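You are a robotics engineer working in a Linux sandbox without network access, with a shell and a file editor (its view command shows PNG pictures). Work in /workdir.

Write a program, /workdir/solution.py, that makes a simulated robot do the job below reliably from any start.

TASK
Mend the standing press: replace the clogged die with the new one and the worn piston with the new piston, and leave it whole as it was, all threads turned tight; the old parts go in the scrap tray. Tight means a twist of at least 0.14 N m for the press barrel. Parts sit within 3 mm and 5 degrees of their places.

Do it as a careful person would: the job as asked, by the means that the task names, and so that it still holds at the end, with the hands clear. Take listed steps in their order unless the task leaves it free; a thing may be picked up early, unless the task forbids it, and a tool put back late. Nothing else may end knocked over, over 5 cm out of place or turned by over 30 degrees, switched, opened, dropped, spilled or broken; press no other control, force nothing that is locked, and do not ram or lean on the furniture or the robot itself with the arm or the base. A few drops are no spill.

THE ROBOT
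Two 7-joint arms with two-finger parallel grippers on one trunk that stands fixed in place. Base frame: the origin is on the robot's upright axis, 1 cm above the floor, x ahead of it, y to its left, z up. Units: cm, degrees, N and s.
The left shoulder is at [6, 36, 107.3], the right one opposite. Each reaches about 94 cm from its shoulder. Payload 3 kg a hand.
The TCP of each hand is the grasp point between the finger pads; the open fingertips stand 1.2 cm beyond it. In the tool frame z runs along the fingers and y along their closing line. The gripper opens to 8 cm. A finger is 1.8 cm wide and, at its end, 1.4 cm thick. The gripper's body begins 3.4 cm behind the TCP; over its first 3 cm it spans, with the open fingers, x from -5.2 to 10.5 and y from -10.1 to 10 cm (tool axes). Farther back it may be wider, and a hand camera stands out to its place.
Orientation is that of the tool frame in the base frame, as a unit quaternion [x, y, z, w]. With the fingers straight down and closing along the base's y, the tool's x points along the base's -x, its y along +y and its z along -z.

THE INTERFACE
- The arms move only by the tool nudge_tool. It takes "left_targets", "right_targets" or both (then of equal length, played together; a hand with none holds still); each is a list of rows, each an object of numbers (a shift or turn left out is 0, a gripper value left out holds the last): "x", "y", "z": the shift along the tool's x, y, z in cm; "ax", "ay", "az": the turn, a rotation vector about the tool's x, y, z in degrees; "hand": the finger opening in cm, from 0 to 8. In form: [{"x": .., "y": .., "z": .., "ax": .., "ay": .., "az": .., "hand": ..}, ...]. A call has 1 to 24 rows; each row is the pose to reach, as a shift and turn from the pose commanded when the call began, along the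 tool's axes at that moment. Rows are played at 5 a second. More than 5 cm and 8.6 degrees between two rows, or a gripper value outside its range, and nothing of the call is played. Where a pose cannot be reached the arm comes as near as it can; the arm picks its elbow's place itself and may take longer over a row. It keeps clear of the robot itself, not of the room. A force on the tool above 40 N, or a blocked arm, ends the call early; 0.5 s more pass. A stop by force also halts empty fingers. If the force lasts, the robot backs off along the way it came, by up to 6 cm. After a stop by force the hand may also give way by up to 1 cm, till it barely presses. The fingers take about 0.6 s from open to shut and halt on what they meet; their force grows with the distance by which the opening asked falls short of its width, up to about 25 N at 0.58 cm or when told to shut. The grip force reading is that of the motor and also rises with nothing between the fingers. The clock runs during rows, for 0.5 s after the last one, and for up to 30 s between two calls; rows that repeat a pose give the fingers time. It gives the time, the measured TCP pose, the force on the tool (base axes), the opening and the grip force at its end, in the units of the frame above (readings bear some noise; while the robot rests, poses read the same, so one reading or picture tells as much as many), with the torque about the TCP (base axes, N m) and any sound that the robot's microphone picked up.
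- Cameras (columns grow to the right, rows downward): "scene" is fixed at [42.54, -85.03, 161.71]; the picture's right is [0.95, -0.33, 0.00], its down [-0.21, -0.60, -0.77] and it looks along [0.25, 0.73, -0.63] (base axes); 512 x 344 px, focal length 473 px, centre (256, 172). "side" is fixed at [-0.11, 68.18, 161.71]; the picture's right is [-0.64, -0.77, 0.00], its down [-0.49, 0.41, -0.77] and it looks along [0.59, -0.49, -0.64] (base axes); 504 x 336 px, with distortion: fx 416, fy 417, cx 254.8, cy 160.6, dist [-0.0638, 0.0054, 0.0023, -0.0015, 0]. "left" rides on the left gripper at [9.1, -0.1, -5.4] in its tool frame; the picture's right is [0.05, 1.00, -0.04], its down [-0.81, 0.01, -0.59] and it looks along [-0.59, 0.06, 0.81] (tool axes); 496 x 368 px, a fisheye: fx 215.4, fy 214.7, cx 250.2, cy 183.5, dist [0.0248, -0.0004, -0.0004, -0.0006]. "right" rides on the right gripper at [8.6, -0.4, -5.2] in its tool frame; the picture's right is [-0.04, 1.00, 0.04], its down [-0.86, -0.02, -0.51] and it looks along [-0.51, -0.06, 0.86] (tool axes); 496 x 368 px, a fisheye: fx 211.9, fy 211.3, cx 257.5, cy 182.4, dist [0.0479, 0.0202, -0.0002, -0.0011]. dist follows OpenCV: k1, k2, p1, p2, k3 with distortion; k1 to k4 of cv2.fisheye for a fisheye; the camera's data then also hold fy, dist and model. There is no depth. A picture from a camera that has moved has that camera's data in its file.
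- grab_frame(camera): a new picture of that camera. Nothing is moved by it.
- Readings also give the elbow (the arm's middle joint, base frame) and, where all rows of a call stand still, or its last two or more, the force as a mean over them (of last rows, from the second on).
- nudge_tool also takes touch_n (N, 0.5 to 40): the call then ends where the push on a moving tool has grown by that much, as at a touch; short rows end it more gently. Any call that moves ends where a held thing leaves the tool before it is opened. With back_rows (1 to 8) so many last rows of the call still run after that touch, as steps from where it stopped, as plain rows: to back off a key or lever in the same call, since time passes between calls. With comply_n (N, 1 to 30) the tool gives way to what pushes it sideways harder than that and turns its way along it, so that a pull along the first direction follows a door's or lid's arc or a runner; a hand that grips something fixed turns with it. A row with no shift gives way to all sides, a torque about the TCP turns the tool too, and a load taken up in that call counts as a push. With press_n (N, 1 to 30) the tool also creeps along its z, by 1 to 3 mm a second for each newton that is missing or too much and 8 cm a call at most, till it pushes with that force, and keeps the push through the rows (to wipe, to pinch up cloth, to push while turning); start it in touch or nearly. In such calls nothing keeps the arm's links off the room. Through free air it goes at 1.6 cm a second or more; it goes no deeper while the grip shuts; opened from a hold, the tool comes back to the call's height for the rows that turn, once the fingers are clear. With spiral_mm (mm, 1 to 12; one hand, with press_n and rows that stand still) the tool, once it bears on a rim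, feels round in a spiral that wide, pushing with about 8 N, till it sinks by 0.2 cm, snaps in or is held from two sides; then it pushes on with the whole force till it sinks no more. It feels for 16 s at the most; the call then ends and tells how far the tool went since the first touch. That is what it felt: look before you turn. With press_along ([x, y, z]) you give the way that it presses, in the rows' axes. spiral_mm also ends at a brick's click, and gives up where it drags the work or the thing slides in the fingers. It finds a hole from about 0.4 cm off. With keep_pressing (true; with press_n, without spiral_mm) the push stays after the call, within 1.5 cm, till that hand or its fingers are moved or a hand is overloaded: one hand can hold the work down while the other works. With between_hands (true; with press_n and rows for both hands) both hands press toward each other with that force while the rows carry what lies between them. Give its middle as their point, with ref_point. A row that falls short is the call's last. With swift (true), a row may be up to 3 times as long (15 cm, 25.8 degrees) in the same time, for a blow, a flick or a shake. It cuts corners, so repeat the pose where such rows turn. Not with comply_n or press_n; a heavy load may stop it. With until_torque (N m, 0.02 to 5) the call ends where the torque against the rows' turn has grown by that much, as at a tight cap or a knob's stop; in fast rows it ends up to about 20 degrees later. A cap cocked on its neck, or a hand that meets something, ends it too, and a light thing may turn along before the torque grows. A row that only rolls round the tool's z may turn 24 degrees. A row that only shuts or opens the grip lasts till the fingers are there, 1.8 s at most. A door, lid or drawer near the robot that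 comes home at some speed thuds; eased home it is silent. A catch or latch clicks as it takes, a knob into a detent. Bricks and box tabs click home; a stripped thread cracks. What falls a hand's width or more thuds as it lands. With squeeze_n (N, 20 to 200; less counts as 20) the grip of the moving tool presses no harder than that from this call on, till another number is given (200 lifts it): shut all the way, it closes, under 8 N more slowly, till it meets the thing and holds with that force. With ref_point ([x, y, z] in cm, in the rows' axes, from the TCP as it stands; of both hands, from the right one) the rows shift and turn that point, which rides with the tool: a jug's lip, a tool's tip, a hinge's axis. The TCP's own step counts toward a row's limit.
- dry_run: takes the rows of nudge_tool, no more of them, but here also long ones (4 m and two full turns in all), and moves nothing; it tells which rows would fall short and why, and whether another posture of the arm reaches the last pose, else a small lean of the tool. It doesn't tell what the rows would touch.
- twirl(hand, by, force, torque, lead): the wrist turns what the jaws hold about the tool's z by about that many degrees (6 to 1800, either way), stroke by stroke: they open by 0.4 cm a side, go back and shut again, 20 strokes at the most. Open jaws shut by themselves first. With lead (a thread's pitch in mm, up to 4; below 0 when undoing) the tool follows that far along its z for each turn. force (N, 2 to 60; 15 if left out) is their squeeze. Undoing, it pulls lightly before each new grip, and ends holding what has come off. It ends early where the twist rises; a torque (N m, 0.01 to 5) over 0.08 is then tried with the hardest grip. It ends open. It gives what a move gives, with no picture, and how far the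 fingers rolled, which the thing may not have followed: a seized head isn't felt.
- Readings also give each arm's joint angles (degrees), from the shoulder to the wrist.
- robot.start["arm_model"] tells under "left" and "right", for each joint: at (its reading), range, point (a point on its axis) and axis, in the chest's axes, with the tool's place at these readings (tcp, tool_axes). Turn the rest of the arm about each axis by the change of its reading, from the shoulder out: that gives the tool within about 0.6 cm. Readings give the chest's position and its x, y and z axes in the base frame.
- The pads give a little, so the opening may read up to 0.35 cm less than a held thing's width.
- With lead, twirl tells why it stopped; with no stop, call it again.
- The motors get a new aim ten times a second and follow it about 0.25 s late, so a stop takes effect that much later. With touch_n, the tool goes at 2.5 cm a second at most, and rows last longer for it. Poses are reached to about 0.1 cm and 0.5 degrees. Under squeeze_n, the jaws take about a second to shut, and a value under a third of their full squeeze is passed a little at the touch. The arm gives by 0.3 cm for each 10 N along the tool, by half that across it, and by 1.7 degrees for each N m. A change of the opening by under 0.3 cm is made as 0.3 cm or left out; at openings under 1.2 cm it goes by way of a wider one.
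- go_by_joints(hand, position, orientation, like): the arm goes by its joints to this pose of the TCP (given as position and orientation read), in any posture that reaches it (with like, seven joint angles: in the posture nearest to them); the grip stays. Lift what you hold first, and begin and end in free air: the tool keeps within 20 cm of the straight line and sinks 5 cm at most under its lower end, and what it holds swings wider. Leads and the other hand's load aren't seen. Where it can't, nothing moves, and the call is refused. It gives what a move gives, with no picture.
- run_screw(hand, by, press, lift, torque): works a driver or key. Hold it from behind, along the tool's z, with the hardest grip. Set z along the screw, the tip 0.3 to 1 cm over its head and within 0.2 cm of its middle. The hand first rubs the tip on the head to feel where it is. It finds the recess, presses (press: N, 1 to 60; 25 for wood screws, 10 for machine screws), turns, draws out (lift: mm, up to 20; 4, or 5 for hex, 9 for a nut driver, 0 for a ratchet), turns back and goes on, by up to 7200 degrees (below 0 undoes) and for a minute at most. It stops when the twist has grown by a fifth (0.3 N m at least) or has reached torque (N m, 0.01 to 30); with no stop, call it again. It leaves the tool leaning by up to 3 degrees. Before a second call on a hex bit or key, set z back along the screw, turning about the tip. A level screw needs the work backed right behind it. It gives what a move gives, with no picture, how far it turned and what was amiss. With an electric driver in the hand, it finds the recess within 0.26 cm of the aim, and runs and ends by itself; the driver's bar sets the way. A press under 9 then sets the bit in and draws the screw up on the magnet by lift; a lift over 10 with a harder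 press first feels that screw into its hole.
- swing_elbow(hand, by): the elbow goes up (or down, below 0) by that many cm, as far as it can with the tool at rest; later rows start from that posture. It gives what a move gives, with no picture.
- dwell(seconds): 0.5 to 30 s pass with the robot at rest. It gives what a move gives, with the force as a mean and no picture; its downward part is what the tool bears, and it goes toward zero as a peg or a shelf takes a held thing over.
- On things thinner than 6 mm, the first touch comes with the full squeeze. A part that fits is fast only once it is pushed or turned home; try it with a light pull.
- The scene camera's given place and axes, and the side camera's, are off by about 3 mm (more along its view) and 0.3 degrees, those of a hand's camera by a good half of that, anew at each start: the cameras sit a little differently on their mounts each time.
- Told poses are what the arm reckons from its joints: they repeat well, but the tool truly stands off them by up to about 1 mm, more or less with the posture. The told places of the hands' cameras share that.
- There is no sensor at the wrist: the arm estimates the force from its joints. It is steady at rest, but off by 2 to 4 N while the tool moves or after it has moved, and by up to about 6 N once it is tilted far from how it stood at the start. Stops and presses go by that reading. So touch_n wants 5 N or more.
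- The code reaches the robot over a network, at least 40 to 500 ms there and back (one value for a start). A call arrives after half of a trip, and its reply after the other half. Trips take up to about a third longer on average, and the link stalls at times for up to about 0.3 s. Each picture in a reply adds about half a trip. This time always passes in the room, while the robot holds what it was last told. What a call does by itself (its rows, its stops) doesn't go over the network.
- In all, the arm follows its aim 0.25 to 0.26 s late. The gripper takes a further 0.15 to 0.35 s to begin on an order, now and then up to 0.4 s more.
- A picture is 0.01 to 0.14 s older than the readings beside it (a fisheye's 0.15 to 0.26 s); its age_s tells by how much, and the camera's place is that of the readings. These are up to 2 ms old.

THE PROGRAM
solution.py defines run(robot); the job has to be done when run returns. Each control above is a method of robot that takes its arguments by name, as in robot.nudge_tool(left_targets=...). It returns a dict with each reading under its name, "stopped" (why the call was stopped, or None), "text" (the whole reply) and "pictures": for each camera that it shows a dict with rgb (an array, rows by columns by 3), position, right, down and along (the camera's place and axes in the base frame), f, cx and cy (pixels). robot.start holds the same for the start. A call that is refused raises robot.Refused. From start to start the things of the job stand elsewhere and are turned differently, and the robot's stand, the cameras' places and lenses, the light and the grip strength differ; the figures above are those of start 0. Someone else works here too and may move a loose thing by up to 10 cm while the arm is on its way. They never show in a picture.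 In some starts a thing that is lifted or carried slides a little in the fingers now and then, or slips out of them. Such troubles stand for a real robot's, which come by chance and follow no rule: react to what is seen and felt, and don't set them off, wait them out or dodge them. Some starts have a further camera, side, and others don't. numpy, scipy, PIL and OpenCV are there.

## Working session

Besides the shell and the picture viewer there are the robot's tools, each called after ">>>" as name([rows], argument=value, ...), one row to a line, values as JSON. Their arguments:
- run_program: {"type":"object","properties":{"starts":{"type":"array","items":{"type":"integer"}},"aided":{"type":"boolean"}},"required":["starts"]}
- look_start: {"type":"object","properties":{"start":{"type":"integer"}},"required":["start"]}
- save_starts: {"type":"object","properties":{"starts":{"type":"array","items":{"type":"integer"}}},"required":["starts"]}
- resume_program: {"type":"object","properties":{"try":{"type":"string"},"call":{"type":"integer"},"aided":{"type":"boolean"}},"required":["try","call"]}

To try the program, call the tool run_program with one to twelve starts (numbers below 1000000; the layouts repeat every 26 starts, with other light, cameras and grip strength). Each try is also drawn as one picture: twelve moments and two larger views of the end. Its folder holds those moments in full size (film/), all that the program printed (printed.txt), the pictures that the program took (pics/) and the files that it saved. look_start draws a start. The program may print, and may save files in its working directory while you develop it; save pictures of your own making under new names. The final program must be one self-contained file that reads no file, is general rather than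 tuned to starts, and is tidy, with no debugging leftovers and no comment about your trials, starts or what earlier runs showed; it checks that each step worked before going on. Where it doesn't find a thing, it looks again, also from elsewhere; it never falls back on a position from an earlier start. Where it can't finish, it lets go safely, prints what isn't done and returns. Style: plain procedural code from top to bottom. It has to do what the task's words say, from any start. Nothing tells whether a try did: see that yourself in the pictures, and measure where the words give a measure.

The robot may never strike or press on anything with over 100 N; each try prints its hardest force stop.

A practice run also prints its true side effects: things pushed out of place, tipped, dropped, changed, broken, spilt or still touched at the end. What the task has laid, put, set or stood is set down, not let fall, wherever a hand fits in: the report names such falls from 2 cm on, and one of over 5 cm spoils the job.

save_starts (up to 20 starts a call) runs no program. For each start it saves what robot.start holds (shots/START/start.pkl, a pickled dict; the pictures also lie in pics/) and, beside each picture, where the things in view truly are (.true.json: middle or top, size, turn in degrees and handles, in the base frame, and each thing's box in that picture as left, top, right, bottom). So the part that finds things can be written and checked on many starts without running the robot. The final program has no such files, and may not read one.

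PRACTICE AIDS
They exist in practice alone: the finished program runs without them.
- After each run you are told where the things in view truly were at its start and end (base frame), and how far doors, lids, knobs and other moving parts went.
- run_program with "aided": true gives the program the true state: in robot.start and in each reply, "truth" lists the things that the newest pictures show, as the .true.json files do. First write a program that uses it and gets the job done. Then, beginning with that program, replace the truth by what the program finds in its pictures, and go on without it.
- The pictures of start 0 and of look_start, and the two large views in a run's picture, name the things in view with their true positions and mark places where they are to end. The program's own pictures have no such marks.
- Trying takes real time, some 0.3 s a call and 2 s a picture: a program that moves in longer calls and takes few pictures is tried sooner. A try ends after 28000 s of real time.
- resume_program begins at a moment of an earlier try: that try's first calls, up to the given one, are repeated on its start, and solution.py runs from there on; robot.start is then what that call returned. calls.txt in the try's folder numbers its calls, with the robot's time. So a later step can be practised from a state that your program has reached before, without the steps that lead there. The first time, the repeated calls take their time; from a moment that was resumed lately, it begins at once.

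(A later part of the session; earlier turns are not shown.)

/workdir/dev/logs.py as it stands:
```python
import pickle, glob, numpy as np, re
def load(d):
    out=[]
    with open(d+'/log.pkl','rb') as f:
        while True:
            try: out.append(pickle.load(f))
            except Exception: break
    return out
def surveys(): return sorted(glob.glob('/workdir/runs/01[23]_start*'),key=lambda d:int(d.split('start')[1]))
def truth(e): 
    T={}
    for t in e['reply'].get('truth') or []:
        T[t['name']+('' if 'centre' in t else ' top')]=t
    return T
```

```bash
cd /workdir && cat src/e_plan.py
```

```text
# ---------------------------------------------------------------- choosing poses and ways

def hand_balls(width):
    """Balls (x, y, z, radius) in tool axes that cover the fingers, the body and the camera."""
    fingers = [(x, side * (width / 2 + y), z, radius) for side in (-1, 1) for x, y, z, radius in
               ((-0.35, 0.7, 0.5, 0.72), (0.35, 0.7, 0.5, 0.72), (0, 1.15, -0.7, 1.15), (0, 1.9, -2.4, 1.5))]
    body = [(0, y, -5.6, 2.3) for y in range(-8, 9, 2)] + [(0, y, -8.5, 3.1) for y in (-7, -3.5, 0, 3.5, 7)]
    extras = [(-3, -0.8, -6, 2.3), (-3, 0.8, -6, 2.3), (9.2, 0, -5.6, 2.3), (10.3, 0, -7.3, 2.4), (6, 0, -9.5, 2),
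              (0, 0, -13.7, 4.5), (0, 0, -19.7, 5), (0, 0, -24.2, 5)]
    return np.array(fingers), np.array(body + extras)


def arm_posture(hand, points, axes):
    """For tool poses: how far the wrist is from the shoulder, its roll, and balls over the forearm."""
    along, shoulder = axes[:, :, 2], SHOULDER[hand]
    flange, elbow = points - 20.7 * along, shoulder + 30 * UP
    for _ in range(3):
        outward = unit(np.cross(along, np.cross(flange - elbow, along)))
        wrist = flange - 8.8 * outward
        stretch, way = length(wrist - shoulder), unit(wrist - shoulder)
        bend = np.arccos(np.clip((39.28 ** 2 + stretch ** 2 - 32.66 ** 2) / (78.56 * stretch), -1, 1))[:, None] + 0.212
        forearm = way * np.cos(bend) - unit(UP - way[:, 2:] * way) * np.sin(bend)
        elbow = wrist - 38.4 * forearm
    inner = np.cross(along, outward) * SIDE[hand]
    roll = np.degrees(np.arctan2((axes[:, :, 0] * inner).sum(1), -(axes[:, :, 0] * outward).sum(1)))
    back, aside, radii = np.array([(0, 0, 5), (0, 4, 5), (0, 8.2, 5), (22.5, 0, 6), (18, 5, 5),
                                   (5, 9.5, 3), (8, 9, 3), (11, 8.5, 3), (14, 8, 3)]).T
    middles = wrist[:, None] - back[:, None] * forearm[:, None] + aside[:, None] * inner[:, None]
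    return stretch, wrap(roll, -225.0), middles, radii


def pose_costs(hand, points, axes, width, obstacles, load=None, margin=0.0):
    """How unwelcome each tool pose is; infinite where it is out of reach or within margin of something."""
    stretch, roll, arm, arm_radii = arm_posture(hand, points, axes)
    costs = np.where((stretch < 71.2) & (roll > -200) & (roll < 110), ramp(stretch, 68.5, 71.2), np.inf)
    able = np.isfinite(costs)
    fingers, body = hand_balls(width)
    balls = np.vstack([fingers, body] + ([] if load is None else [load]))
    middles = np.concatenate([points[able, None] + balls[:, :3] @ axes[able].transpose(0, 2, 1), arm[able]], 1)
    radii = np.r_[balls[:, 3], arm_radii]
    least = np.repeat(np.maximum([0.05, 0.4, 1.0], margin), [len(fingers), len(balls) - len(fingers), len(arm_radii)])
    gaps = middles[..., 2] - radii - cell.table
    # The chart gives only the most that clutter may stand, so a low ball is likelier to meet it.
    depths = [map_value(cell.clutter, middles, np.round(share * radii).astype(int)) - gaps for share in (0.0, 0.5, 1.0)]
    clutter = (np.clip(depths, 0, 4) * (1 + 0.8 * ramp(gaps, 9, 3))).max(2, initial=0).sum(0)
    for item in obstacles:
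        near = length(middles - item["point"]) - radii < (23 if item["shape"] in ("stand", "bar", "tray") else 11)
        gaps[near] = np.minimum(gaps[near], distance(item, middles[near]) - np.broadcast_to(radii, near.shape)[near])
    tight = ramp(gaps, 2 * least + 0.9 - margin, least) ** 2
    costs[able] += np.where((gaps > least).all(1), 0.6 * clutter + 0.5 * tight[:, :len(fingers)].sum(1)
                            + 3 * tight[:, len(fingers):].max(1), np.inf)
    return costs


def repeat_costs(points, axes):
    """A pose that has been tried in vain is unwelcome, and after two tries ruled out."""
    tries = sum((length(points - point) < 1.5) & ((axes * tried).sum((-1, -2)) > 2.7) for point, tried in cell.tried)
    return np.where(tries < 2, 4 * tries, np.inf)


def grasp_for(shape, pitch, low=False):
    """A part gripped with its axis pitched against the fingers: its place and axes in the tool, and its width."""
    size = cell.scale
    pinch, depth, width = {"die": (UP * (0.55 - 0.3 * size), 0.85, 3.0),
                           "piston": (UP * -1.5, 0.45, 2.38) if low else (UP * 2.8 * size, 0.45, 3.0),
                           "barrel": (UP * -2.3, 0.45, 4.44) if low else (UP * (3.4 * size - 0.45), 0.75, 3.06),
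                           "bar": (np.array([8.0 - ROD_X * size, 0.0, 0.0]), 0.75, 3.0)}[shape]
    axes = turn([0, pitch, 0]) @ facing(0)
    return UP * depth - axes @ pinch, axes, width * size


def slid(grasp, shift, pitch):
    """A grasp after the part has shifted, in tool axes, and pitched about the pads."""
    pads, axes = 0.7 * UP, turn([0, pitch, 0])
    return pads + axes @ (grasp[0] + shift - pads), axes @ grasp[1], grasp[2]


def bar_grasps():
    """Deep and shallow grasps all along the bar, for one that lies awkwardly."""
    middle = 0.75 * UP, facing(0), 3.0 * cell.scale
    return [slid(middle, [x, 0, z], pitch) for x in np.linspace(-11, 11, 9) for z in (0, 0.45) for pitch in range(-30, 31, 15)]


def holds(hand, name, places, grasp, spare=1.5):
    """The cheapest way to come down on each of the places (cost, item) with this grasp, best first."""
    if not places:
        return []
    spins = turn(np.arange(0.0, 360.0, 180 if name == "bar" else 10 if len(places) == 1 else 20)[:, None] * UP)
    axes = (np.array([item["axes"] for _, item in places])[:, None] @ spins @ grasp[1].T).reshape(-1, 3, 3)
    points = np.repeat([item["point"] for _, item in places], len(spins), 0) - axes @ grasp[0]
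    lean = np.degrees(np.arccos(np.clip(-axes[:, 2, 2], -1, 1)))
    costs = np.repeat([cost for cost, _ in places], len(spins)) + np.where(lean < 62, lean / 25, np.inf)
    costs += 6 * np.abs(axes[:, 2, 1]) + np.abs(arm_posture(hand, points, axes)[1] + 20) / 400
    costs += 3 * ramp(abs(grasp[0][0]), 4.5, 11)
    costs += repeat_costs(points, axes)
    width = grasp[2] + spare
    for rise in (0.0, 2.0, 4.5, 8.0):
        able = np.isfinite(costs)
        costs[able] += (0.3 if rise else 1) * pose_costs(hand, points[able] + rise * UP, axes[able], width, other_things(name))
    corners = [[x, y * grasp[2] / 2, FINGERTIP] for x in (-0.9, 0.9) for y in (-1, 1)]
    able = np.isfinite(costs)
    tips = points[able, None] + corners @ axes[able].transpose(0, 2, 1)
    gaps = np.min([tips[..., 2] - cell.table] + [distance(item, tips) for item in other_things(name)], 0)
    costs[able] += np.where((gaps > 0.06).all(1), 0, np.inf)
    best = costs.reshape(len(places), -1).argmin(1) + np.arange(len(places)) * len(spins)
    return [dict(cost=costs[k], hand=hand, point=points[k], axes=axes[k], width=width, grasp=grasp,
                 item=places[k // len(spins)][1]) for k in best[np.argsort(costs[best])] if np.isfinite(costs[k])]


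def picks(name, hands, grasps):
    """The ways to take hold of a part where it lies, best first."""
    item, found = cell.things[name], []
    for hand in hands:
        for grasp in grasps:
            ways = [hold for spare in (2.2, 1.1)
                    for hold in holds(hand, name, [(0.3 * (hand == "right") + 2.2 - spare, item)], grasp, spare)]
            found += sorted(ways, key=lambda hold: hold["cost"])[:1]
    return sorted(found, key=lambda hold: hold["cost"])


def best_transfer(name, places):
    """The cheapest hold of a part with which the same hand can set it on one of the places."""
    best = dict(cost=np.inf)
    if not places:
        return best
    shape, tilts = PARTS[name][0], np.array([tilt(cell.things[name]), tilt(places[0][1])])
    pitches = [pitch for pitch in range(-180, 180, 10) if np.abs(abs(pitch) - tilts).max() < 55]
    grasps = [grasp_for(shape, pitch) for pitch in pitches]
    if name == "bar" and name not in cell.mounted:
        grasps = bar_grasps()
    elif tilts.min() > 45:
        grasps += [grasp_for(shape, pitch, True) for pitch in pitches]
        grasps += [slid(grasp, 0.45 * UP, 0) for grasp in grasps]
    for pick in picks(name, SIDE, grasps):
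        hopeful = [place for place in places if pick["cost"] + place[0] < best["cost"]]
        for put in holds(pick["hand"], name, hopeful, pick["grasp"])[:1]:
            best = min(best, dict(pick, cost=pick["cost"] + put["cost"]), key=lambda hold: hold["cost"])
    return best


def nudges(item):
    """How shut fingers can shift a part: the point touched, the heading, how far the part goes, and if it rolls."""
    rim, level = edge_points(item, 1.0), item["point"][2] + 0.6 if on_edge(item) else lowest(item) + 0.5
    if item["shape"] == "bar":
        aims = [(yaw, x) for yaw in (90, 270) for x in range(-8, 9, 2)] + [(0, 0), (180, 0)] * (not on_edge(item))
    else:
        aims = [(yaw, 0) for yaw in range(0, 360, 18)]
    for yaw, x in aims:
        way = heading(yaw + bearing(item["axes"][:, 0 if item["shape"] == "bar" else 2]))
        back = at_height(to_base(item, [x, 0, 0]), level) + ((rim - item["point"]) @ way).min() * way
        yield back, way, 2.5 if on_edge(item) else 4.5, False
        if item["shape"] in ("piston", "barrel") and abs(tilt(item) - 90) < 20 and yaw % 180 == 90:
            for _, middle, half in item["solids"][:2]:
                yield to_base(item, middle) + UP * half[0] * cell.scale, way, 1.6, True


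def pushes(name):
    """The ways to push or roll a part toward more room, as (cost, hand, start, shift, axes, rolls), best first."""
    item, others, rim, found = cell.things[name], other_things(name), edge_points(cell.things[name], 1.0), []
    clearing = (ndimage.distance_transform_edt(cell.bare) - ndimage.distance_transform_edt(~cell.bare)) * MAP_STEP
    for touch, way, far, rolls in nudges(item):
        track = rim + np.linspace(0, far, 4)[:, None, None] * way
        rooms = np.min([distance(other, track) for other in others], 0)
        crowding = (np.clip(1 - np.minimum(rooms, map_value(clearing, track)) / 5, 0, 2) ** 2).mean(1)
        cost = 25 * (crowding[-1] - crowding[0]) + 20 * ramp(rooms.min() - min(rooms[0].min(), 0), -0.1, -0.5)
        cost += abs(np.cross(way, touch - item["point"])[2]) / 8 + 10 * (1 - map_value(cell.top, rim + 9 * way).mean())
        for hand, about, lean in itertools.product(SIDE, range(0, 360, 45), (-15, 0, 15)):
            behind, travel = (0.7, 2 * far) if rolls else (2.7 if about % 180 else 1.4, far + 0.5)
            start = touch + FINGERTIP * UP - behind * way
            points = start + np.vstack([np.outer([8, 4.5, 2, 0.3], UP), np.outer(np.linspace(0, travel, 5), way)])
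            axes = np.array([facing(bearing(way) + about, lean * np.cross(UP, way))] * len(points))
            costs = np.r_[pose_costs(hand, points[:4], axes[:4], 0, [item]), pose_costs(hand, points, axes, 0, others)]
            costs += 12 * ramp(map_value(cell.clutter, start, 0) + cell.table - touch[2], 0, 2) + repeat_costs(start, axes[0])
            found.append((cost + costs.max() + abs(lean) / 10, hand, start, travel * way, axes[0], rolls))
    return sorted((push for push in found if push[0] < 16), key=lambda push: push[0])


def resting(item, axes, points, floor):
    """Copies of the item with these axes that rest on a floor over each of the points."""
    item = dict(item, axes=axes)
    z = floor + item["point"][2] - lowest(item)
    return [dict(item, point=at_height(point, z)) for point in points]


def table_places(name, lying=False):
    """Bare spots of the table, as (cost, item), from which the part can be taken up again."""
    item, cells = cell.things[name], map_points(cell.table)
    edge = ndimage.distance_transform_edt(cell.top) * MAP_STEP
    room = ndimage.distance_transform_edt(cell.bare | (edge < 1.5) & cell.top.any(0)) * MAP_STEP
    for other in other_things(name):
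        gap = distance(other, cells + UP * (3.5 if other["shape"] == "stand" else 1.0))
        room = np.minimum(room, gap - (0 if other["shape"] in ("tray", "block", "bar") else 1.2))
    cells = cells[::4, ::4][((length(cells - cell.things["stand"]["point"]) < 45) & (edge > 3.5))[::4, ::4]]
    base = 2.5 * ramp(map_value(edge, cells), 10 if name == "bar" else 16, 3) + length(cells - cell.things["stand"]["point"]) / 25
    if name == "barrel" and "new die" not in cell.mounted:
        base += 3 * ramp(length(cells - cell.things["new die"]["point"]), 14, 7)
    if name == "bar":
        ways, half = [turn(UP * yaw) @ cell.things["stand"]["axes"] for yaw in range(0, 180, 10)], 12.5
    elif lying:
        tip = 35 if item["shape"] == "die" else 88
        ways, half = [turn(UP * yaw) @ turn([0, tip, 0]) for yaw in range(90, 271, 30)], 3.0
    else:
        ways, half = [np.eye(3)], 0.0
    places = []
    for axes in ways:
        spine = cells + np.linspace(-half, half, 15)[:, None, None] * axes[:, 2 if lying else 0] * cell.scale
        least = map_value(room, spine).min(0)
        costs = base + 3 * ramp(least, 5.5, 2.1) ** 2 + 12 * (map_value(edge, spine) < 1.5).mean(0)
        free = least > (2.8 if name == "barrel" else 2.1)
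        places += zip(costs[free], resting(item, axes, cells[free], cell.table))
    places = sorted(places, key=lambda place: place[0])[:4000 if name == "bar" else 250 * len(ways)]
    users = [nearer_hand(cell.things["tray"]["point"])] if name in SCRAP else fitters()
    usable = [(0.6 * hold["cost"] + 4 * k, hold["item"]) for k, user in enumerate(users)
              for hold in holds(user, name, places, grasp_for(item["shape"], 40 * lying))]
    return sorted(usable, key=lambda place: place[0])[:150]


def fitters():
    """The hands that reach the press with their fingers straight down."""
    point = to_base(cell.things["stand"], [UP * NECK_TOP, UP * (ROD_TOP + 6)])
    return [hand for hand in SIDE if arm_posture(hand, point, np.array([facing(0)] * 2))[0].max() < 70.8]


def nearer_hand(point):
    return min(SHOULDER, key=lambda hand: length(point - SHOULDER[hand]))


def tray_places(name, lying=False):
    """Free spots on the scrap tray's floor, as (cost, item). The piston leaves a way in for the die."""
    tray, item, places = cell.things["tray"], cell.things[name], []
    spots = np.mgrid[-1:1.1:0.5, -1:1.1:0.5, 0:1].reshape(3, -1).T
    points = to_base(tray, spots * (tray["solids"][0][2] - (4.8 if lying else 3.2)))
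    outward = bearing(tray["point"] - SHOULDER[nearer_hand(tray["point"])])
    if lying:
        ways, points = [turn(UP * yaw) @ turn([0, 88, 0]) for yaw in range(0, 360, 45)], points[[0, 4, 20, 24]]
    else:
        ways = [turn(heading(outward - 90) * tip) for tip in ((0, 12, 24) if name == "clogged die" else (0,))]
    for axes in ways:
        for place in resting(item, axes, points, cell.table + 0.45):
            rim = edge_points(place, 0.8)
            gap = min(distance(other, rim).min() for other in other_things(name, "tray"))
            if gap > 0.6:
                places.append((2 * ramp(gap, 2.5, 0.6), place))
    if name == "worn piston":
        for k, (cost, cell.things[name]) in enumerate(places):
            later = tray_places("clogged die")
            costs = [hold["cost"] for hand in SIDE for pitch in (-20, 0, 20)
                     for hold in holds(hand, "clogged die", later, grasp_for("die", pitch))]
            places[k] = cost + min(costs, default=15), cell.things[name]
        cell.things[name] = item
    return places


def outlooks(hand, target, count, height):
    """Upright tool poses, at least height over the table, that show a point from different sides."""
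    yaws, backs, heights = np.mgrid[0:360:15, -4:17:4, height:33:3].reshape(3, -1).astype(float)
    ways = np.array([heading(yaw) for yaw in yaws])
    points = at_height(target, cell.table) - backs[:, None] * ways + heights[:, None] * UP
    axes = turn(yaws[:, None] * UP) @ facing(0)
    sights = unit(points - 9 * ways + 5 * UP - target)
    costs = (heights - height) / 6 + np.abs(backs) / 6 + 3 * ramp(sights[:, 2], 0.7, 0.4)
    costs += np.abs(arm_posture(hand, points, axes)[1] - cell.reading[hand + "_joint angles"][6]) / 300
    others = other_things(carried(hand))
    for item in others:
        if distance(item, target) > 1.5:
            costs += 4 * screened(item, target, target + 15 * sights, -1.0)
    for rise in (-1.5, 3.0):
        costs += pose_costs(hand, points + rise * UP, axes, opening(hand), others, load_balls(hand), 0.6)
    poses = []
    while len(poses) < count and np.isfinite(costs).any():
        k = costs.argmin()
        poses.append((points[k], axes[k]))
        costs += 5 * ramp(length(sights - sights[k]), 0.6, 0.0)
    return poses


def carried(hand):
    return cell.held["name"] if cell.held and cell.held["hand"] == hand else None


def in_hand(grasp, pose):
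    """The held part as it lies in the room with the tool at this pose."""
    return dict(cell.things[cell.held["name"]], point=pose[0] + pose[1] @ grasp[0], axes=pose[1] @ grasp[1])


def load_balls(hand):
    if not carried(hand):
        return None
    points = edge_points(in_hand(cell.held["grasp"], (np.zeros(3), np.eye(3))), 1.5)
    return np.c_[points, np.full(len(points), 0.5)]


def cruise_height(hand, start, end, width):
    """The least height to which the ends of a straight way must be raised for the hand and its load to pass."""
    top = cell.table + ROD_TOP * cell.scale + 11
    for z in np.arange(min(start[0][2], end[0][2]), top, 1.5):
        first, last = ((at_height(point, max(z, point[2])), axes) for point, axes in (start, end))
        points, axes = map(np.array, zip(first, *line(hand, first, last, 1.0, 5.0)))
        costs = pose_costs(hand, points, axes, width, other_things(carried(hand)), load_balls(hand), 1.1)
        if np.isfinite(costs).all() and costs.max() < max(costs[0], costs[-1]) + 0.3:
            return z
    return top
```

```bash
cd /workdir && cat src/g_job.py
```

```text
# ---------------------------------------------------------------- taking up and setting down

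def fit_grasp(view, grasp, spread):
    """Fit the held part in a view: along the tool's x and y, downward, and in pitch. Gives the grasp and its match."""
    point, axes = view["tool"]
    ways = np.array([[1, 0, 0], [0, 1, 0], -axes[2] * [1, 0, 1]])
    (item,), share = fit(lambda n: [in_hand(slid(grasp, n[:3] @ ways, n[3]), view["tool"])], spread, [view],
                         other_things(cell.held["name"]), (6, 4, 3, 2), 0.15)
    return ((item["point"] - point) @ axes, axes.T @ item["axes"], grasp[2]), share


def note_grasp(name, hand):
    """Measure how a part that still rests on its support lies in the shut fingers."""
    view, item = look(hand), cell.things[name]
    point, axes = view["tool"]
    # The pads centre the part between them and square it up.
    axis = item["axes"][:, 2] @ axes
    lie = turn([0, np.degrees(np.arctan2(-axis[0], -axis[2])), 0]) @ facing(0)
    cell.held = dict(name=name, hand=hand, grasp=((item["point"] - point) @ axes * [1, 0, 1], lie, opening(hand)))
    cell.held["grasp"] = fit_grasp(view, cell.held["grasp"], [0.02, 0.005, 1e-4, 1e-4])[0]
    cell.held["seen"] = fit_grasp(view, cell.held["grasp"], [1e-4, 0.01, 0.2, 1e-4])[0]


def check_grasp(view):
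    """See whether the held part has slid in the fingers since it was last seen. Gives how far."""
    name, hand, grasp, before = (cell.held[key] for key in ("name", "hand", "grasp", "seen"))
    if opening(hand) < grasp[2] - 1.0:
        raise Mishap(f"the {name} has slipped out")
    down = -view["tool"][1][2] * [1, 0, 1]
    choices = [(before, 0.0, fit_grasp(view, before, [0.01, 0.02, 0.01, 0.1])[1])]
    for pitch, freedom, doubt in ((0, 1e-4, 0.08), (0, 5, 0.15), (-12, 5, 0.2), (12, 5, 0.2)):
        for drop in (-0.3, 0.0, 0.3, 0.6, 0.9):
            after, share = fit_grasp(view, slid(before, drop * down, pitch), [1e-4, 0.01, 0.2, freedom])
            tipped = length(turn_vector(after[1] @ before[1].T))
            # A slight pitch shows reliably only on the long bar.
            if name == "bar" or not 0.1 < tipped < 4.5:
                choices.append((after, length(after[0] - before[0]) + 0.05 * tipped, share - doubt))
    after, slide, _ = max(choices, key=lambda choice: choice[2])
    if slide > 0.15:
        change = after[1] @ before[1].T
        cell.held.update(grasp=(after[0] + change @ (grasp[0] - before[0]), change @ grasp[1], grasp[2]), seen=after)
    cell.things[name] = in_hand(cell.held["grasp"], view["tool"])
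    return slide


def back_off(name, hand, why):
    """Give up a grasp that has failed; the part is to be looked at anew."""
    rise(hand, 4)
    cell.fumbles += 1
    cell.lost.append(name)
    raise Mishap(why)


def reach_for(name, hold):
    """Bring the open fingers round a part, after a last look at it."""
    hand, before = hold["hand"], cell.things[name]
    cell.tried.append((hold["point"], hold["axes"]))
    grip(hand, hold["width"])
    travel(hand, hold["point"] + 4 * UP, hold["axes"])
    review(look(hand), name)
    change = cell.things[name]["axes"] @ before["axes"].T
    point, axes = cell.things[name]["point"] + change @ (hold["point"] - before["point"]), change @ hold["axes"]
    if move(hand, point + 3 * UP, axes) or move(hand, point, axes, step=0.2, touch_n=7):
        back_off(name, hand, f"the hand met something on its way to the {name}")
    settle(hand, point, axes, 0.06)


def pick(name, hold):
    """Grip a part and lift it clear of its place."""
    hand = hold["hand"]
    if cell.fumbles > (hold["cost"] < 20):
        shove(name)
    reach_for(name, hold)
    if abs(grip(hand, 0) + 0.1 - hold["grasp"][2]) > 0.45:
        grip(hand, hold["width"])
        back_off(name, hand, f"the fingers missed the {name}")
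    note_grasp(name, hand)
    draw_out(name, hand)


def draw_out(name, hand):
    """Lift the gripped part straight up, out of the press if it is in it."""
    depth = RIM[PARTS[name][0]] * cell.scale * in_press(name)
    vars(cell).update(mounted=[other for other in cell.mounted if other != name], tried=[], fumbles=0, retakes=0)
    stop = move(hand, cell.aim[hand][0] + UP * (depth + 2.5), step=0.4)
    if stop:
        raise Mishap(f"lifting the {name} was stopped ({stop})")


def aligned(goal):
    """The tool pose, near the present one, that brings the held part to the goal."""
    offset, lie, _ = cell.held["grasp"]
    axes = cell.aim[cell.held["hand"]][1]
    axes = turn(swing((axes @ lie)[:, 2], goal["axes"][:, 2])) @ axes
    if goal["shape"] == "bar":
        axes = turn(UP * wrap(2 * (bearing(goal["axes"][:, 0]) - bearing((axes @ lie)[:, 0]))) / 2) @ axes
    return goal["point"] - axes @ offset, axes


def release():
    """Let go of the held part where it rests, and draw the fingers off it."""
    name, hand, grasp = (cell.held[key] for key in ("name", "hand", "grasp"))
    if opening(hand) < grasp[2] - 1.0:
        raise Mishap(f"the {name} has slipped out")
    cell.things[name] = in_hand(grasp, tool(hand))
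    grip(hand, grasp[2] + 0.6)
    grip(hand, grasp[2] + 1.5)
    cell.held = None
    rise(hand, 4)


def set_down(places):
    """Set the held part on the best of the places. Tells whether there was a way to."""
    name, hand = cell.held["name"], cell.held["hand"]
    for _ in range(5):
        puts = holds(hand, name, places, cell.held["grasp"])
        if not puts:
            return False
        goal = puts[0]["item"]
        travel(hand, puts[0]["point"] + 4 * UP, puts[0]["axes"])
        view = look(hand)
        slide = check_grasp(view)
        review(view, *["tray"][:int(in_tray(goal))])
        if slide > 0.4:
            continue
        point, axes = aligned(goal)
        move(hand, point + 3 * UP, axes)
        if abs(lower(hand, point, axes, 0.9)) < 0.7:
            release()
            cell.things[name] = dict(goal, point=at_height(cell.things[name]["point"], goal["point"][2]))
            if tilt(goal) > 1 and not study(name, goal) or tilt(goal) < 1 and not refit(name, [look(hand)]):
                seek(name)
            return True
        rise(hand, 4)
        places = [place for place in places if length(place[1]["point"] - goal["point"]) > 2.5]
    raise Mishap(f"no firm place was found for the {name}")


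def transfer(name, *choices):
    """Move a part to the best place of the first list of places that can be used. Tells whether there was a way to."""
    if not cell.held:
        ways = [best_transfer(name, places) for places in choices]
        costs = [way["cost"] + 7 * rank for rank, way in enumerate(ways)]
        if np.isinf(min(costs)):
            return False
        pick(name, ways[np.argmin(costs)])
    return any(set_down(places) for places in choices)


def shove(name):
    """With shut fingers, push or roll a loose part that is hard to grasp into the open. A bar on its edge topples."""
    cell.fumbles = 0
    for _, hand, start, shift, axes, rolls in [] if in_press(name) else pushes(name)[:1]:
        cell.tried.append((start, axes))
        cell.lost.append(name)
        grip(hand, 0)
        travel(hand, start + 4 * UP, axes)
        if lower(hand, start, axes, 0.3 * rolls) < 0.45:
            move(hand, cell.aim[hand][0] + shift, step=0.2, touch_n=8)
        rise(hand, 4)
        raise Mishap(f"the {name} had to be pushed free")


def in_press(name):
    return length(cell.things[name]["point"] - seat(name)["point"]) < 3


def in_tray(item):
    tray = cell.things["tray"]
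    return (np.abs(to_own(tray, item["point"])) < tray["solids"][0][2] + [-1.5, -1.5, 5]).all()


# ---------------------------------------------------------------- the steps of the job

# The barrel's thread: how far above its seat it begins, its pitch, and the twist in N m that counts as tight.
THREAD, LEAD, TIGHT = 0.45, 0.15, 0.14


def put_aside(name):
    """Stand a part on the table; if no grasp allows that, lay it or push it so that the next one does."""
    places = table_places(name)
    if transfer(name, places, [] if name == "bar" else table_places(name, True)):
        return
    # Fingers that reach below the held part meet the table first.
    raised = [(cost + 9 * gap, shifted([item], gap * UP)[0]) for gap in (0.5, 1.0, 1.5) for cost, item in places[:50]]
    if cell.held and set_down(raised):
        return seek(name)
    if not cell.held:
        shove(name)
        cell.lost.append(name)
    raise Mishap(f"there is no way to move the {name} as it lies")


def scrap(name):
    """Put an old part in the tray, by way of the table if need be, and see that it is there.

    One that has fallen in is taken up again and set down properly, if a few tries allow that.
    """
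    for _ in range(4):
        if not cell.held and in_tray(cell.things[name]) and cell.retakes <= 0:
            return review(views_round(cell.things[name]["point"], 1, 13)[0], name, "tray")
        cell.retakes -= 1
        if not transfer(name, tray_places(name, name == "worn piston" and tilt(cell.things[name]) > 45)):
            put_aside(name)
    raise Mishap(f"the {name} isn't in the tray")


def roll(hand, by, rows, **options):
    """Turn the tool about its own axis, clockwise from above. Gives the stop."""
    rows = [{"az": by * k / rows} for k in range(1, rows + 1)]
    cell.reading = cell.robot.nudge_tool(**{hand + "_targets": rows}, **options)
    cell.aim[hand] = tool(hand)
    return cell.reading["stopped"]


def regrip_barrel(hand, raised, by, squeeze=HARDEST):
    """Wind the open hand back far enough for a turn by this angle, and grip the barrel again."""
    offset, _, width = grasp_for("barrel", 0)
    point = seat("barrel")["point"] + UP * (offset[2] + raised)
    yaw = bearing(point - SHOULDER[hand]) - 45 * SIDE[hand] + by / 2
    move(hand, point + 0.3 * UP, facing(yaw_and_lean(hand, *tool(hand))[0]))
    back = yaw_and_lean(hand, *tool(hand))[0] - yaw
    roll(hand, back, int(abs(back) / 20) + 1)
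    settle(hand, point, facing(yaw), 0.06)
    if abs(grip(hand, 0, squeeze) + 0.1 - width) > 0.45:
        leave_barrel(hand)
        raise Mishap("the fingers missed the barrel")


def reach_barrel():
    """Bring a hand's open fingers round the mounted barrel. Gives that hand."""
    ways = picks("barrel", fitters()[:1], [grasp_for("barrel", 0)])
    if not ways:
        raise Stuck("the barrel is out of reach")
    reach_for("barrel", dict(ways[0], point=ways[0]["point"] + THREAD * UP))
    return ways[0]["hand"]


def leave_barrel(hand):
    grip(hand, 4.8)
    rise(hand, 4)


def stroke(hand, sense, raised, squeeze, bear):
    """Turn the barrel by one swing of the wrist, or till its thread holds.

    The hand bears down with a share of its squeeze, so that the pads skid before the loose press
    turns along. Gives the angle turned, and the twist at the end: the moment's drop on letting go.
    """
    regrip_barrel(hand, raised, 250 * sense, squeeze)
    push = dict(press_n=max(2.0, bear * cell.reading[hand + "_finger_force"]))
    limit = dict(until_torque=0.27) if sense > 0 else {}
    roll(hand, 0, 4, **push)
    moments = [sense * cell.reading[hand + "_moment"][2]]
    while len(moments) < 9 and moments[-1] < np.median(moments[:-1] or moments) + 0.25:
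        stop = roll(hand, 30 * sense, 4, **push, **limit)
        if stop:
            roll(hand, 12 * sense, 10, **push)
            break
        moments.append(sense * cell.reading[hand + "_moment"][2])
    borne = cell.reading[hand + "_moment"][2]
    grip(hand, opening(hand) + 1.6)
    twist = sense * (borne - cell.reading[hand + "_moment"][2])
    if twist > 0.1:
        review(look(hand), "stand")
    return 30 * (len(moments) - 1), twist


def comes_free(hand):
    """Lift the barrel a little. Keeps hold of it if the press stays behind, and tells so."""
    regrip_barrel(hand, THREAD - 0.3, 0)
    cell.things["barrel"] = shifted([seat("barrel")], THREAD * UP)[0]
    note_grasp("barrel", hand)
    move(hand, cell.aim[hand][0] + 0.7 * UP, step=0.15)
    stand = shifted([cell.things["stand"]], 0.35 * UP)
    (seen,), _ = fit(lambda n: shifted(stand, n), [0.2, 0.2, 0.5], [look(hand)], [cell.things["barrel"]], (9, 6, 4, 2))
    if seen["point"][2] > cell.table + 0.35:
        move(hand, cell.aim[hand][0] - 0.7 * UP, step=0.15)
        grip(hand, 4.8)
        cell.held = None
    return bool(cell.held)


def unscrew(name):
    """Undo the barrel till it lifts off without the press."""
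    if name not in cell.mounted:
        return
    hand, turned, holds_fast = reach_barrel(), 0.0, 0
    for _ in range(24):
        angle, twist = stroke(hand, -1, min(THREAD, LEAD * turned / 360), HARDEST, (0.3, 0.45, 0.12)[holds_fast % 3])
        if twist > 0.1:
            holds_fast += 1
        else:
            turned += angle
        if turned > 360 * (THREAD / LEAD + 0.7) and comes_free(hand):
            return draw_out(name, hand)
    leave_barrel(hand)
    raise Stuck("the barrel doesn't come off")


def tighten(name):
    """Set the barrel on, run it down its thread till it holds, and prove its twist and its height."""
    install(name)
    hand, turned, holds_fast, tight = reach_barrel(), 0.0, 0, False
    for _ in range(30):
        effort = (HARDEST, 0.15) if holds_fast > 1 else (28, 0.33)
        angle, twist = stroke(hand, 1, max(0.0, THREAD - LEAD * turned / 360), *effort)
        turned, holds_fast = turned + angle, holds_fast + (twist > 0.1)
        tight = twist > TIGHT + (0.08 if holds_fast < 5 else 0.04)
        if tight or holds_fast > 7 or turned > 2400:
            break
    leave_barrel(hand)
    if not tight or height_over_seat(name, hand) > 0.22:
        unscrew(name)
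        raise Mishap("the barrel didn't run down tight")


def likeliest_spot(seen, misses):
    """Where to try a part's foot: near where its mate is seen, away from where it has met the rim."""
    spots = seen + np.dstack([*np.mgrid[-0.4:0.41:0.02, -0.4:0.41:0.02], np.zeros((41, 41))])
    odds = 1 / (1 + (length(spots - seen) / 0.13) ** 2) ** 2
    for miss in misses:
        odds *= 0.07 + ramp(length((spots - miss)[..., :2]), 0.04, 0.12)
    return spots.reshape(-1, 3)[ndimage.gaussian_filter(odds, 2).argmax()]


def centre_over(spot):
    """Trim the tool's place till the held part's foot stands over a spot."""
    hand = cell.held["hand"]
    for _ in range(4):
        error = at_height(spot - end_of(in_hand(cell.held["grasp"], tool(hand)), -1), 0)
        if length(error) > 0.03:
            play(hand, [(cell.aim[hand][0] + 0.8 * error, cell.aim[hand][1])])


def sink(hand, z):
    """Feel straight down for something at the tool height z. Gives how far above it the tool stopped."""
    return lower(hand, at_height(cell.aim[hand][0], z), cell.aim[hand][1], 0.55)


def squarely_held():
    """Whether the held part lies upright, and deep enough in the fingers to be pushed on."""
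    offset, lie, _ = cell.held["grasp"]
    return lie[2, 2] < -np.cos(np.radians(6)) and offset[2] < grasp_for(PARTS[cell.held["name"]][0], 0)[0][2] + 0.3


def true_seat(name, view):
    """A part's seat, placed by the very edges that it has to meet, so that the camera's errors cancel."""
    neck = dict(cell.things["stand"], solids=[cylinder(1.84, (4.6, NECK_TOP)), hole(1.62, NECK_TOP)])
    parts = press_parts() if name == "bar" else [neck, *press_parts()[1:]]
    items, _ = fit(lambda n: shifted(parts, [n[0], n[1], 0]), [0.02, 0.02], [view],
                   other_things("stand"), (3, 2, 2), 0.15)
    return shifted([seat(name)], items[0]["point"] - neck["point"])[0]


def mate(name):
    """Try the held part on its mate, a little to one side each time, and push it home. Tells whether it went."""
    hand, shape = cell.held["hand"], PARTS[name][0]
    rim, landing = RIM[shape] * cell.scale, THREAD * (shape == "barrel")
    hover = rim + (2.5 if shape == "barrel" else 1.7)
    ways = holds(hand, name, [(0, shifted([seat(name)], landing * UP)[0])], cell.held["grasp"], 1.0)
    if not ways:
        return False
    point, axes = ways[0]["point"], ways[0]["axes"]
    # The bar hides the press from straight above.
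    aside = 7 * (shape == "bar") * axes[:, 1] * np.sign(axes[:, 1] @ (point - SHOULDER[hand]))
    misses, levels = [], []
    for _ in range(24):
        if len(levels) % 8 == 0 or levels[-1] > 0.25:
            travel(hand, point + UP * hover + aside, axes)
            view, levels = look(hand), []
            check_grasp(view)
            review(view, "stand")
            if not squarely_held():
                return False
            goal = true_seat(name, view)
            point, axes = aligned(goal)
            move(hand, point + UP * hover, axes, step=1.0)
        spot = likeliest_spot(end_of(goal, -1), misses)
        if not move(hand, point + spot - end_of(goal, -1) + UP * (rim + 0.45), axes, step=0.15, touch_n=7):
            centre_over(spot)
            sink(hand, point[2] + rim)
        height = tool(hand)[0][2] - point[2] - rim
        if height < max([-0.06] + levels) - 0.18 and abs(sink(hand, point[2] + landing)) < 0.22:
            release()
            return True
        # An earlier touch that went deeper than this one was no miss.
        if levels and -0.25 < levels[-1] < height - 0.18:
            misses.pop()
        levels.append(height)
        misses.append(end_of(in_hand(cell.held["grasp"], tool(hand)), -1))
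        move(hand, at_height(tool(hand)[0], point[2] + rim + max(height, 0) + 0.4), step=0.4)
    rise(hand, 2)
    return False


def height_over_seat(name, hand):
    """Feel how far the top of a part in the press stands above where it belongs."""
    return feel(hand, end_of(seat(name), 1))


def install(name):
    """Take a part upright, by way of the table if need be, seat it in the press and feel that it is home."""
    shape = PARTS[name][0]
    for _ in range(7):
        if name in cell.mounted:
            return
        if not cell.held and tilt(cell.things[name]) < 3:
            ways = [way for hand in fitters() for way in picks(name, [hand], [grasp_for(shape, 0)])]
            if ways:
                pick(name, ways[0])
        hand = cell.held and cell.held["hand"]
        if not (hand and squarely_held() and mate(name)):
            put_aside(name)
            continue
        height = 0.0 if name == "barrel" else height_over_seat(name, hand)
        if abs(height) > 0.22:
            cell.things[name] = shifted([seat(name)], height * UP)[0]
            cell.lost += [name] if height < 0 or shape == "die" else []
            raise Mishap(f"the {name} isn't felt in its seat")
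        cell.mounted.append(name)
        cell.things[name] = seat(name)
    raise Mishap(f"the {name} doesn't go in")


def inspect(name):
    """See from above that the press is whole, with its topmost part lying true."""
    install(name)
    views = views_round(cell.things["stand"]["point"], 3, 24)
    item, match = judge(name, seat(name), views, [0.3, 0.3, 0.3, 2, 2, 2])
    if not refit_press(views) or match < 0.42:
        cell.lost += ["stand", name] if match < 0.42 else ["stand"]
        raise Mishap("the press isn't seen whole")
    if length(item["point"] - seat(name)["point"]) > 0.45 or length(turn_vector(item["axes"].T @ seat(name)["axes"])) > 4:
        cell.mounted.remove(name)
        cell.things[name] = item
        raise Mishap(f"the {name} lies askew")


def recover():
    """Catch up with what a mishap left: a part gone from the fingers, or things gone from their places."""
    if cell.held:
        name, hand, grasp = (cell.held[key] for key in ("name", "hand", "grasp"))
        cell.things[name] = in_hand(grasp, tool(hand))
        if grip(hand, 0) < grasp[2] - 1.0:
            cell.held, cell.retakes = None, 5
            cell.lost.append(name)
            rise(hand, 6)
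    while cell.lost:
        seek(cell.lost[0])
        del cell.lost[0]


def persevere(step, *names):
    """Do a step, and try it again after a mishap."""
    for _ in range(25):
        try:
            recover()
            return step(*names)
        except Mishap as mishap:
            print(f"{step.__name__} {' '.join(names)}: {mishap}")
    raise Stuck("too many tries")


def let_go():
    """Set down what is held: on a free spot of the table, or else on what lies under it."""
    cell.lost = []
    try:
        if cell.held:
            persevere(put_aside, cell.held["name"])
    except Stuck:
        if cell.held:
            hand = cell.held["hand"]
            move(hand, at_height(cell.aim[hand][0], cell.table + 1.5), step=0.3, touch_n=6)
            release()


def run(robot):
    vars(cell).update(robot=robot, reading=robot.start, scale=1.0, things={}, clutter=np.zeros((7, *MAP_SIZE)),
                      mounted=["bar", "worn piston", "barrel", "clogged die"], held=None, lost=[],
                      tried=[], fumbles=0, retakes=0,
                      trim={hand: np.zeros(6) for hand in SIDE}, casts={hand: [[0, 0]] for hand in SIDE})
    cell.aim = {hand: tool(hand) for hand in SIDE}
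    steps = [(survey,), (put_aside, "bar"), (scrap, "worn piston"), (unscrew, "barrel"), (put_aside, "barrel"),
             (scrap, "clogged die"), (install, "new die"), (tighten, "barrel"), (install, "new piston"),
             (install, "bar"), (inspect, "bar"), (scrap, "worn piston"), (scrap, "clogged die")]
    try:
        while steps:
            persevere(*steps[0])
            del steps[0]
        print("The press is mended.")
    except Exception as trouble:
        print(f"Stopped, as {trouble}. Not done:", ", ".join(" ".join([step.__name__, *names]) for step, *names in steps))
    for step, *names in ((let_go,), (park, "left"), (park, "right")) if cell.things else ():
        try:
            step(*names)
        except Exception as trouble:
            print(f"The hands aren't cleared, as {trouble}.")
```

```bash
cd /workdir && cat dev/wrap.py dev/off.py dev/t_refit.py dev/sum.sh dev/o.sh; ls; ls runs 2>/dev/null | tail -20; df -h . | tail -1
```

```text
# ---- development logging (not part of the final program)
import pickle as _pk, time as _time, traceback as _tb, sys as _sys, copy as _copy, functools as _ft
np.set_printoptions(precision=2, suppress=True, linewidth=200)
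class _Proxy:
    def __init__(s, robot):
        s._r = robot; s.start = robot.start; s.Refused = robot.Refused; s.n = 0; s.maps = None
        s.f = open('log.pkl', 'wb'); s.T = {}; s.t0 = _time.time(); s._rec('start', {}, robot.start)
    def _rec(s, name, kw, r):
        for t in r.get('truth') or []:
            if 'centre' in t: s.T[t['name']] = t
            elif 'top' in t: s.T[t['name'] + ' top'] = t
        stack = [f.name for f in _tb.extract_stack() if not f.name.startswith(('_', '<'))]
        stack = stack[stack.index('persevere') + 1:-1] if 'persevere' in stack else []
        e = dict(n=s.n, name=name, kw=kw, reply=dict(r), stack=stack, real=_time.time() - s.t0, cpu=_time.process_time())
        if name == 'grab_frame':
            e['cell'] = {k: v for k, v in vars(cell).items() if k not in ('robot', 'reading', 'bare', 'top', 'clutter', 'in_reach', 'views')}
            if cell.clutter is not s.maps:
                s.maps = cell.clutter; e['maps'] = {k: v for k, v in vars(cell).items() if k in ('bare', 'top', 'clutter', 'in_reach')}
        _pk.dump(e, s.f); s.f.flush(); s.n += 1
        if r.get('sound') or 'sound' in r.get('text', ''): print(s.n - 1, '  SOUND', [l for l in r['text'].split('\n') if 'sound' in l])
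        if r.get('stopped') and 'as was asked' not in r['stopped'] and 'amount asked' not in r['stopped']: print(s.n - 1, '  STOP', r['stopped'], stack)
    def __getattr__(s, name):
        def call(**kw):
            if s.n > 1900: raise RuntimeError('practice cap')
            r = getattr(s._r, name)(**kw); s._rec(name, kw, r); return r
        return call
def _short(x):
    if isinstance(x, dict) and 'solids' in x: return '%s t%.0f' % (x['point'], tilt(x))
    if isinstance(x, dict) and 'cost' in x: return '%s lean%.0f c%.1f' % (x['hand'], length(swing(-UP, x['axes'][:, 2])), x['cost'])
    if isinstance(x, (bool, np.bool_, str)) or x is None: return str(x)
    if isinstance(x, int): return str(x)
    if isinstance(x, (float, np.floating)): return '%.2f' % x
    if isinstance(x, tuple) and len(x) == 3 and np.shape(x[1]) == (3, 3): return '%s p%.1f w%.2f' % (x[0], np.degrees(np.arctan2(-x[1][0, 2], -x[1][2, 2])), x[2])
    if isinstance(x, tuple): return ' '.join(_short(y) for y in x)
    return ''
def _trace(f, before=False):
    @_ft.wraps(f)
    def _g(*a, **k):
        if before: print(PX.n, '==', f.__name__, _short(a), 't%.0f' % cell.reading['clock'])
        r = f(*a, **k)
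        if not before: print(PX.n - 1, '  ', f.__name__, ' '.join(x for x in a if isinstance(x, str)), '->', _short(r))
        return r
    return _g
for _n in 'survey shove put_aside scrap unscrew install tighten mate pick seek set_down inspect'.split():
    if _n in globals(): globals()[_n] = _trace(globals()[_n], True)
for _n in 'lower feel locate find_tray check_grasp stroke'.split(): globals()[_n] = _trace(globals()[_n])
def _grasp_truth(f):
    def _g(*a):
        r = f(*a); h = cell.held; t = PX.T.get({'bar': 'press bar', 'barrel': 'press barrel'}.get(h['name'], h['name'])); p, A = tool(h['hand'])
        print(PX.n - 1, '   grasp', _short(h['grasp']), *(('true', (t['centre'] - p) @ A, t['tilt']) if t else ()))
        return r
    return _g
note_grasp, check_grasp = _grasp_truth(note_grasp), _grasp_truth(check_grasp)
_fit, _judge = fit, judge
def fit(*a, **k):
    r = _fit(*a, **k)
    if _sys._getframe(1).f_code.co_name in ('comes_free',): print(PX.n - 1, '   press', r[0][0]['point'] - cell.things['stand']['point'], '%.2f' % r[1])
    return r
def judge(name, item, *a, **k):
    r = _judge(name, item, *a, **k)
    if _sys._getframe(1).f_code.co_name in ('refit', 'inspect', 'seated'): print(PX.n - 1, '   refit', name, r[0]['point'] - item['point'], 't%.1f %.2f' % (tilt(r[0]), r[1]))
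    return r
_refit_press = refit_press
def refit_press(views):
    a = cell.things['stand']; r = _refit_press(views); b = cell.things['stand']
    print(PX.n - 1, '   stand', r, (b['point'] - a['point'])[:2], '%.1f' % turn_vector(b['axes'] @ a['axes'].T)[2]); return r
_persevere = persevere
def _p(*a):
    try: return _persevere(*a)
    except Stuck: raise
    except Exception: _tb.print_exc(file=_sys.stdout); raise
persevere = _p
_run = run
def run(robot):
    global PX
    PX = _Proxy(robot); out = _sys.stdout; _sys.stdout = open('out.txt', 'w', buffering=1)
    try: _run(PX)
    except Exception: _tb.print_exc(file=_sys.stdout)
    finally: _sys.stdout.close(); _sys.stdout = out; print(open('out.txt').read().strip().split('\n')[-1][:90], '|', PX.n, 'calls', round(_time.time() - PX.t0), 's')
import sys, glob; sys.path.insert(0,'/workdir/dev')
from logs import *
for _f in sorted(glob.glob('/workdir/src/*.py')): exec(compile(open(_f).read(), _f, 'exec'))
def reset(L):
    cell.reading=L[0]['reply']; cell.trim={h:np.zeros(6) for h in SIDE}; cell.casts={h:[[0,0]] for h in SIDE}
    T={}
    for e in L[::-1]: T.update(truth(e))
    cell.scale=T['press bar']['size'][0]/27; cell.table=T['press stand']['foot_top_z'][0]
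    return T
def views_of(L, sel=None):
    out=[]; k=0
    for e in L:
        r=e['reply']
        if 'clock' in r: cell.reading=r
        for h in SIDE:
            if h in r['pictures']:
                if sel is None or k in sel:
                    v=make_view(h,r['pictures'][h]); v['n']=e['n']; v['truth']=truth(e); v['stack']=e['stack']; out.append(v)
                k+=1
    return out
def true_press(T):
    st=T['press stand']; A=turn(UP*(st['yaw']+180)); p=at_height(st['centre'],st['foot_top_z'][0]); s=cell.scale
    return dict(stand=thing('stand',p,A),bar=thing('bar',p+UP*14.15*s,A),barrel=thing('barrel',p+UP*8.05*s,A),piston=thing('piston',p+UP*9.95*s,A))
def draw(v, items, k=2, spacing=0.4, col=(0,255,0), im=None):
    if im is None: im=cv2.resize(v['rgb'].clip(0,255).astype(np.uint8)[:,:,::-1],None,fx=k,fy=k,interpolation=cv2.INTER_CUBIC).copy()
    eye=camera(v)[0]
    for it in items:
        P=to_base(it,outline(it,eye,spacing)[0])
        for o in items: P=P[~screened(o,eye,P)]
        for u in project(v,P): cv2.circle(im,(int(round(((u[0]+.5)*k-.5)*16)),int(round(((u[1]+.5)*k-.5)*16))),10,col,-1,cv2.LINE_AA,4)
    return im
def sheet(ims, cols, out='/workdir/v/a.png'):
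    H=max(i.shape[0] for i in ims); W=max(i.shape[1] for i in ims); M=np.zeros((-(-len(ims)//cols)*H,cols*W,3),np.uint8)
    for k,i in enumerate(ims):
        if i.ndim==2: i=np.repeat((i.clip(0,1)*255).astype(np.uint8)[...,None],3,2)
        r,c=divmod(k,cols); M[r*H:r*H+i.shape[0],c*W:c*W+i.shape[1]]=i
    cv2.imwrite(out,M)
def label(im,t):
    im=np.ascontiguousarray(im); cv2.putText(im,str(t),(2,12),0,.45,(0,255,255),1); return im
def cut(v,im,p,k,r):
    u=(project(v,np.array(p,float))*k).astype(int); im=cv2.copyMakeBorder(im,r,r,r,r,0); u=np.clip(u,0,[im.shape[1]-2*r,im.shape[0]-2*r]); return im[u[1]:u[1]+2*r,u[0]:u[0]+2*r]
np.set_printoptions(precision=2,suppress=True,linewidth=200)
def true_part(t, shape):
    A=np.eye(3)
    if t['tilt']>45: A=None
    return thing(shape,t['centre'],A)
def restore(L, n):
    """cell state as logged at picture call n, and its view"""
    for e in L[:n+1]:
        if 'clock' in e['reply']: cell.reading=e['reply']
        if 'maps' in e: vars(cell).update(e['maps'])
    vars(cell).update(pickle.loads(pickle.dumps(L[n]['cell']))); h=L[n]['kw']['camera']
    v=make_view(h,L[n]['reply']['pictures'][h]); v['n']=n; v['truth']=truth(L[n]); v['stack']=L[n]['stack']; return v
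def pics(L,a=0,b=10**9): return [e['n'] for e in L if e['name']=='grab_frame' and a<=e['n']<=b]
def rd(tag): return load(sorted(glob.glob('/workdir/runs/*%s'%tag))[-1])
exec(open('dev/off.py').read())
import time
rng=np.random.default_rng(0)
for tag in sys.argv[1:]:
    L=rd(tag); out=[]
    for n in pics(L):
        if L[n]['stack'][-2] in ('mate','stroke') or L[n]['stack'][-3:-1]==['reach_barrel','reach_for']:
            res=[]
            for k in range(2):
                v=restore(L,n); tr=v['truth']['press stand']
                if cell.held: cell.things[cell.held['name']]=in_hand(cell.held['grasp'],v['tool'])
                if k: place_press(shifted([cell.things['stand']],np.r_[rng.uniform(-.9,.9,2),0],UP*rng.uniform(-5,5))[0])
                t=time.time(); ok=refit_press([v]); res.append('%d%s'%(ok,(cell.things['stand']['point']-tr['centre'])[:2]))
            out.append('%d %s %.0fs'%(n,' '.join(res),time.time()-t))
    print(tag,'\n  '.join(out))
for d in runs/$1_start*; do echo "== ${d#*start}: twists $(grep stroke $d/out.txt | awk '$6>0.1{printf "%s@%s ",$6,$1} $5<240&&$6<=0.1{n++} END{printf "false%d",n}') feel $(grep ' feel ' $d/out.txt | awk '{printf "%s ",$NF}') pecks $(awk '/== mate/{if(m)printf "%d ",c; m=1;c=0;on=1} /== (install|inspect|pick|seek|put)|stroke| feel /{on=0} / lower /{if(on)c++} END{printf "%d",c}' $d/out.txt) bumps $(awk '/== /{on=/set_down/} / lower /{if(on&&($5>0.45||$5<-0.45))printf "%s@%s ",$5,$1}' $d/out.txt)"; awk '/^[0-9]/{n=$1;next} !/is mended/{sub(/\(stopped in row [0-9]* \((left|right) hand\):/,"("); print "  ",n,substr($0,1,105)}' $d/out.txt | head -12; grep "SOUND" $d/out.txt | cut -c1-100; done
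# o.sh tag from to
awk -v a=$2 -v b=$3 '{if($1+0>0)n=$1+0} n>=a&&n<=b' runs/$1/out.txt | cut -c1-125 | sed 's/  */ /g' | grep -v "refit.* 0\.[6-9].$" | grep -v " press \[.* 0\.[7-9].$"
crop.py
dev
mk.sh
mont.py
pics
runs
shots
solution.py
src
start0
v
022_start29
022_start42
022_start52
022_start55
022_start59
022_start63
022_start68
023_start208
023_start209
023_start210
023_start211
023_start212
023_start213
023_start214
023_start215
023_start216
023_start217
023_start218
023_start219
x63_start63
/dev/vda        252G  9.1G   73G  12% /
```

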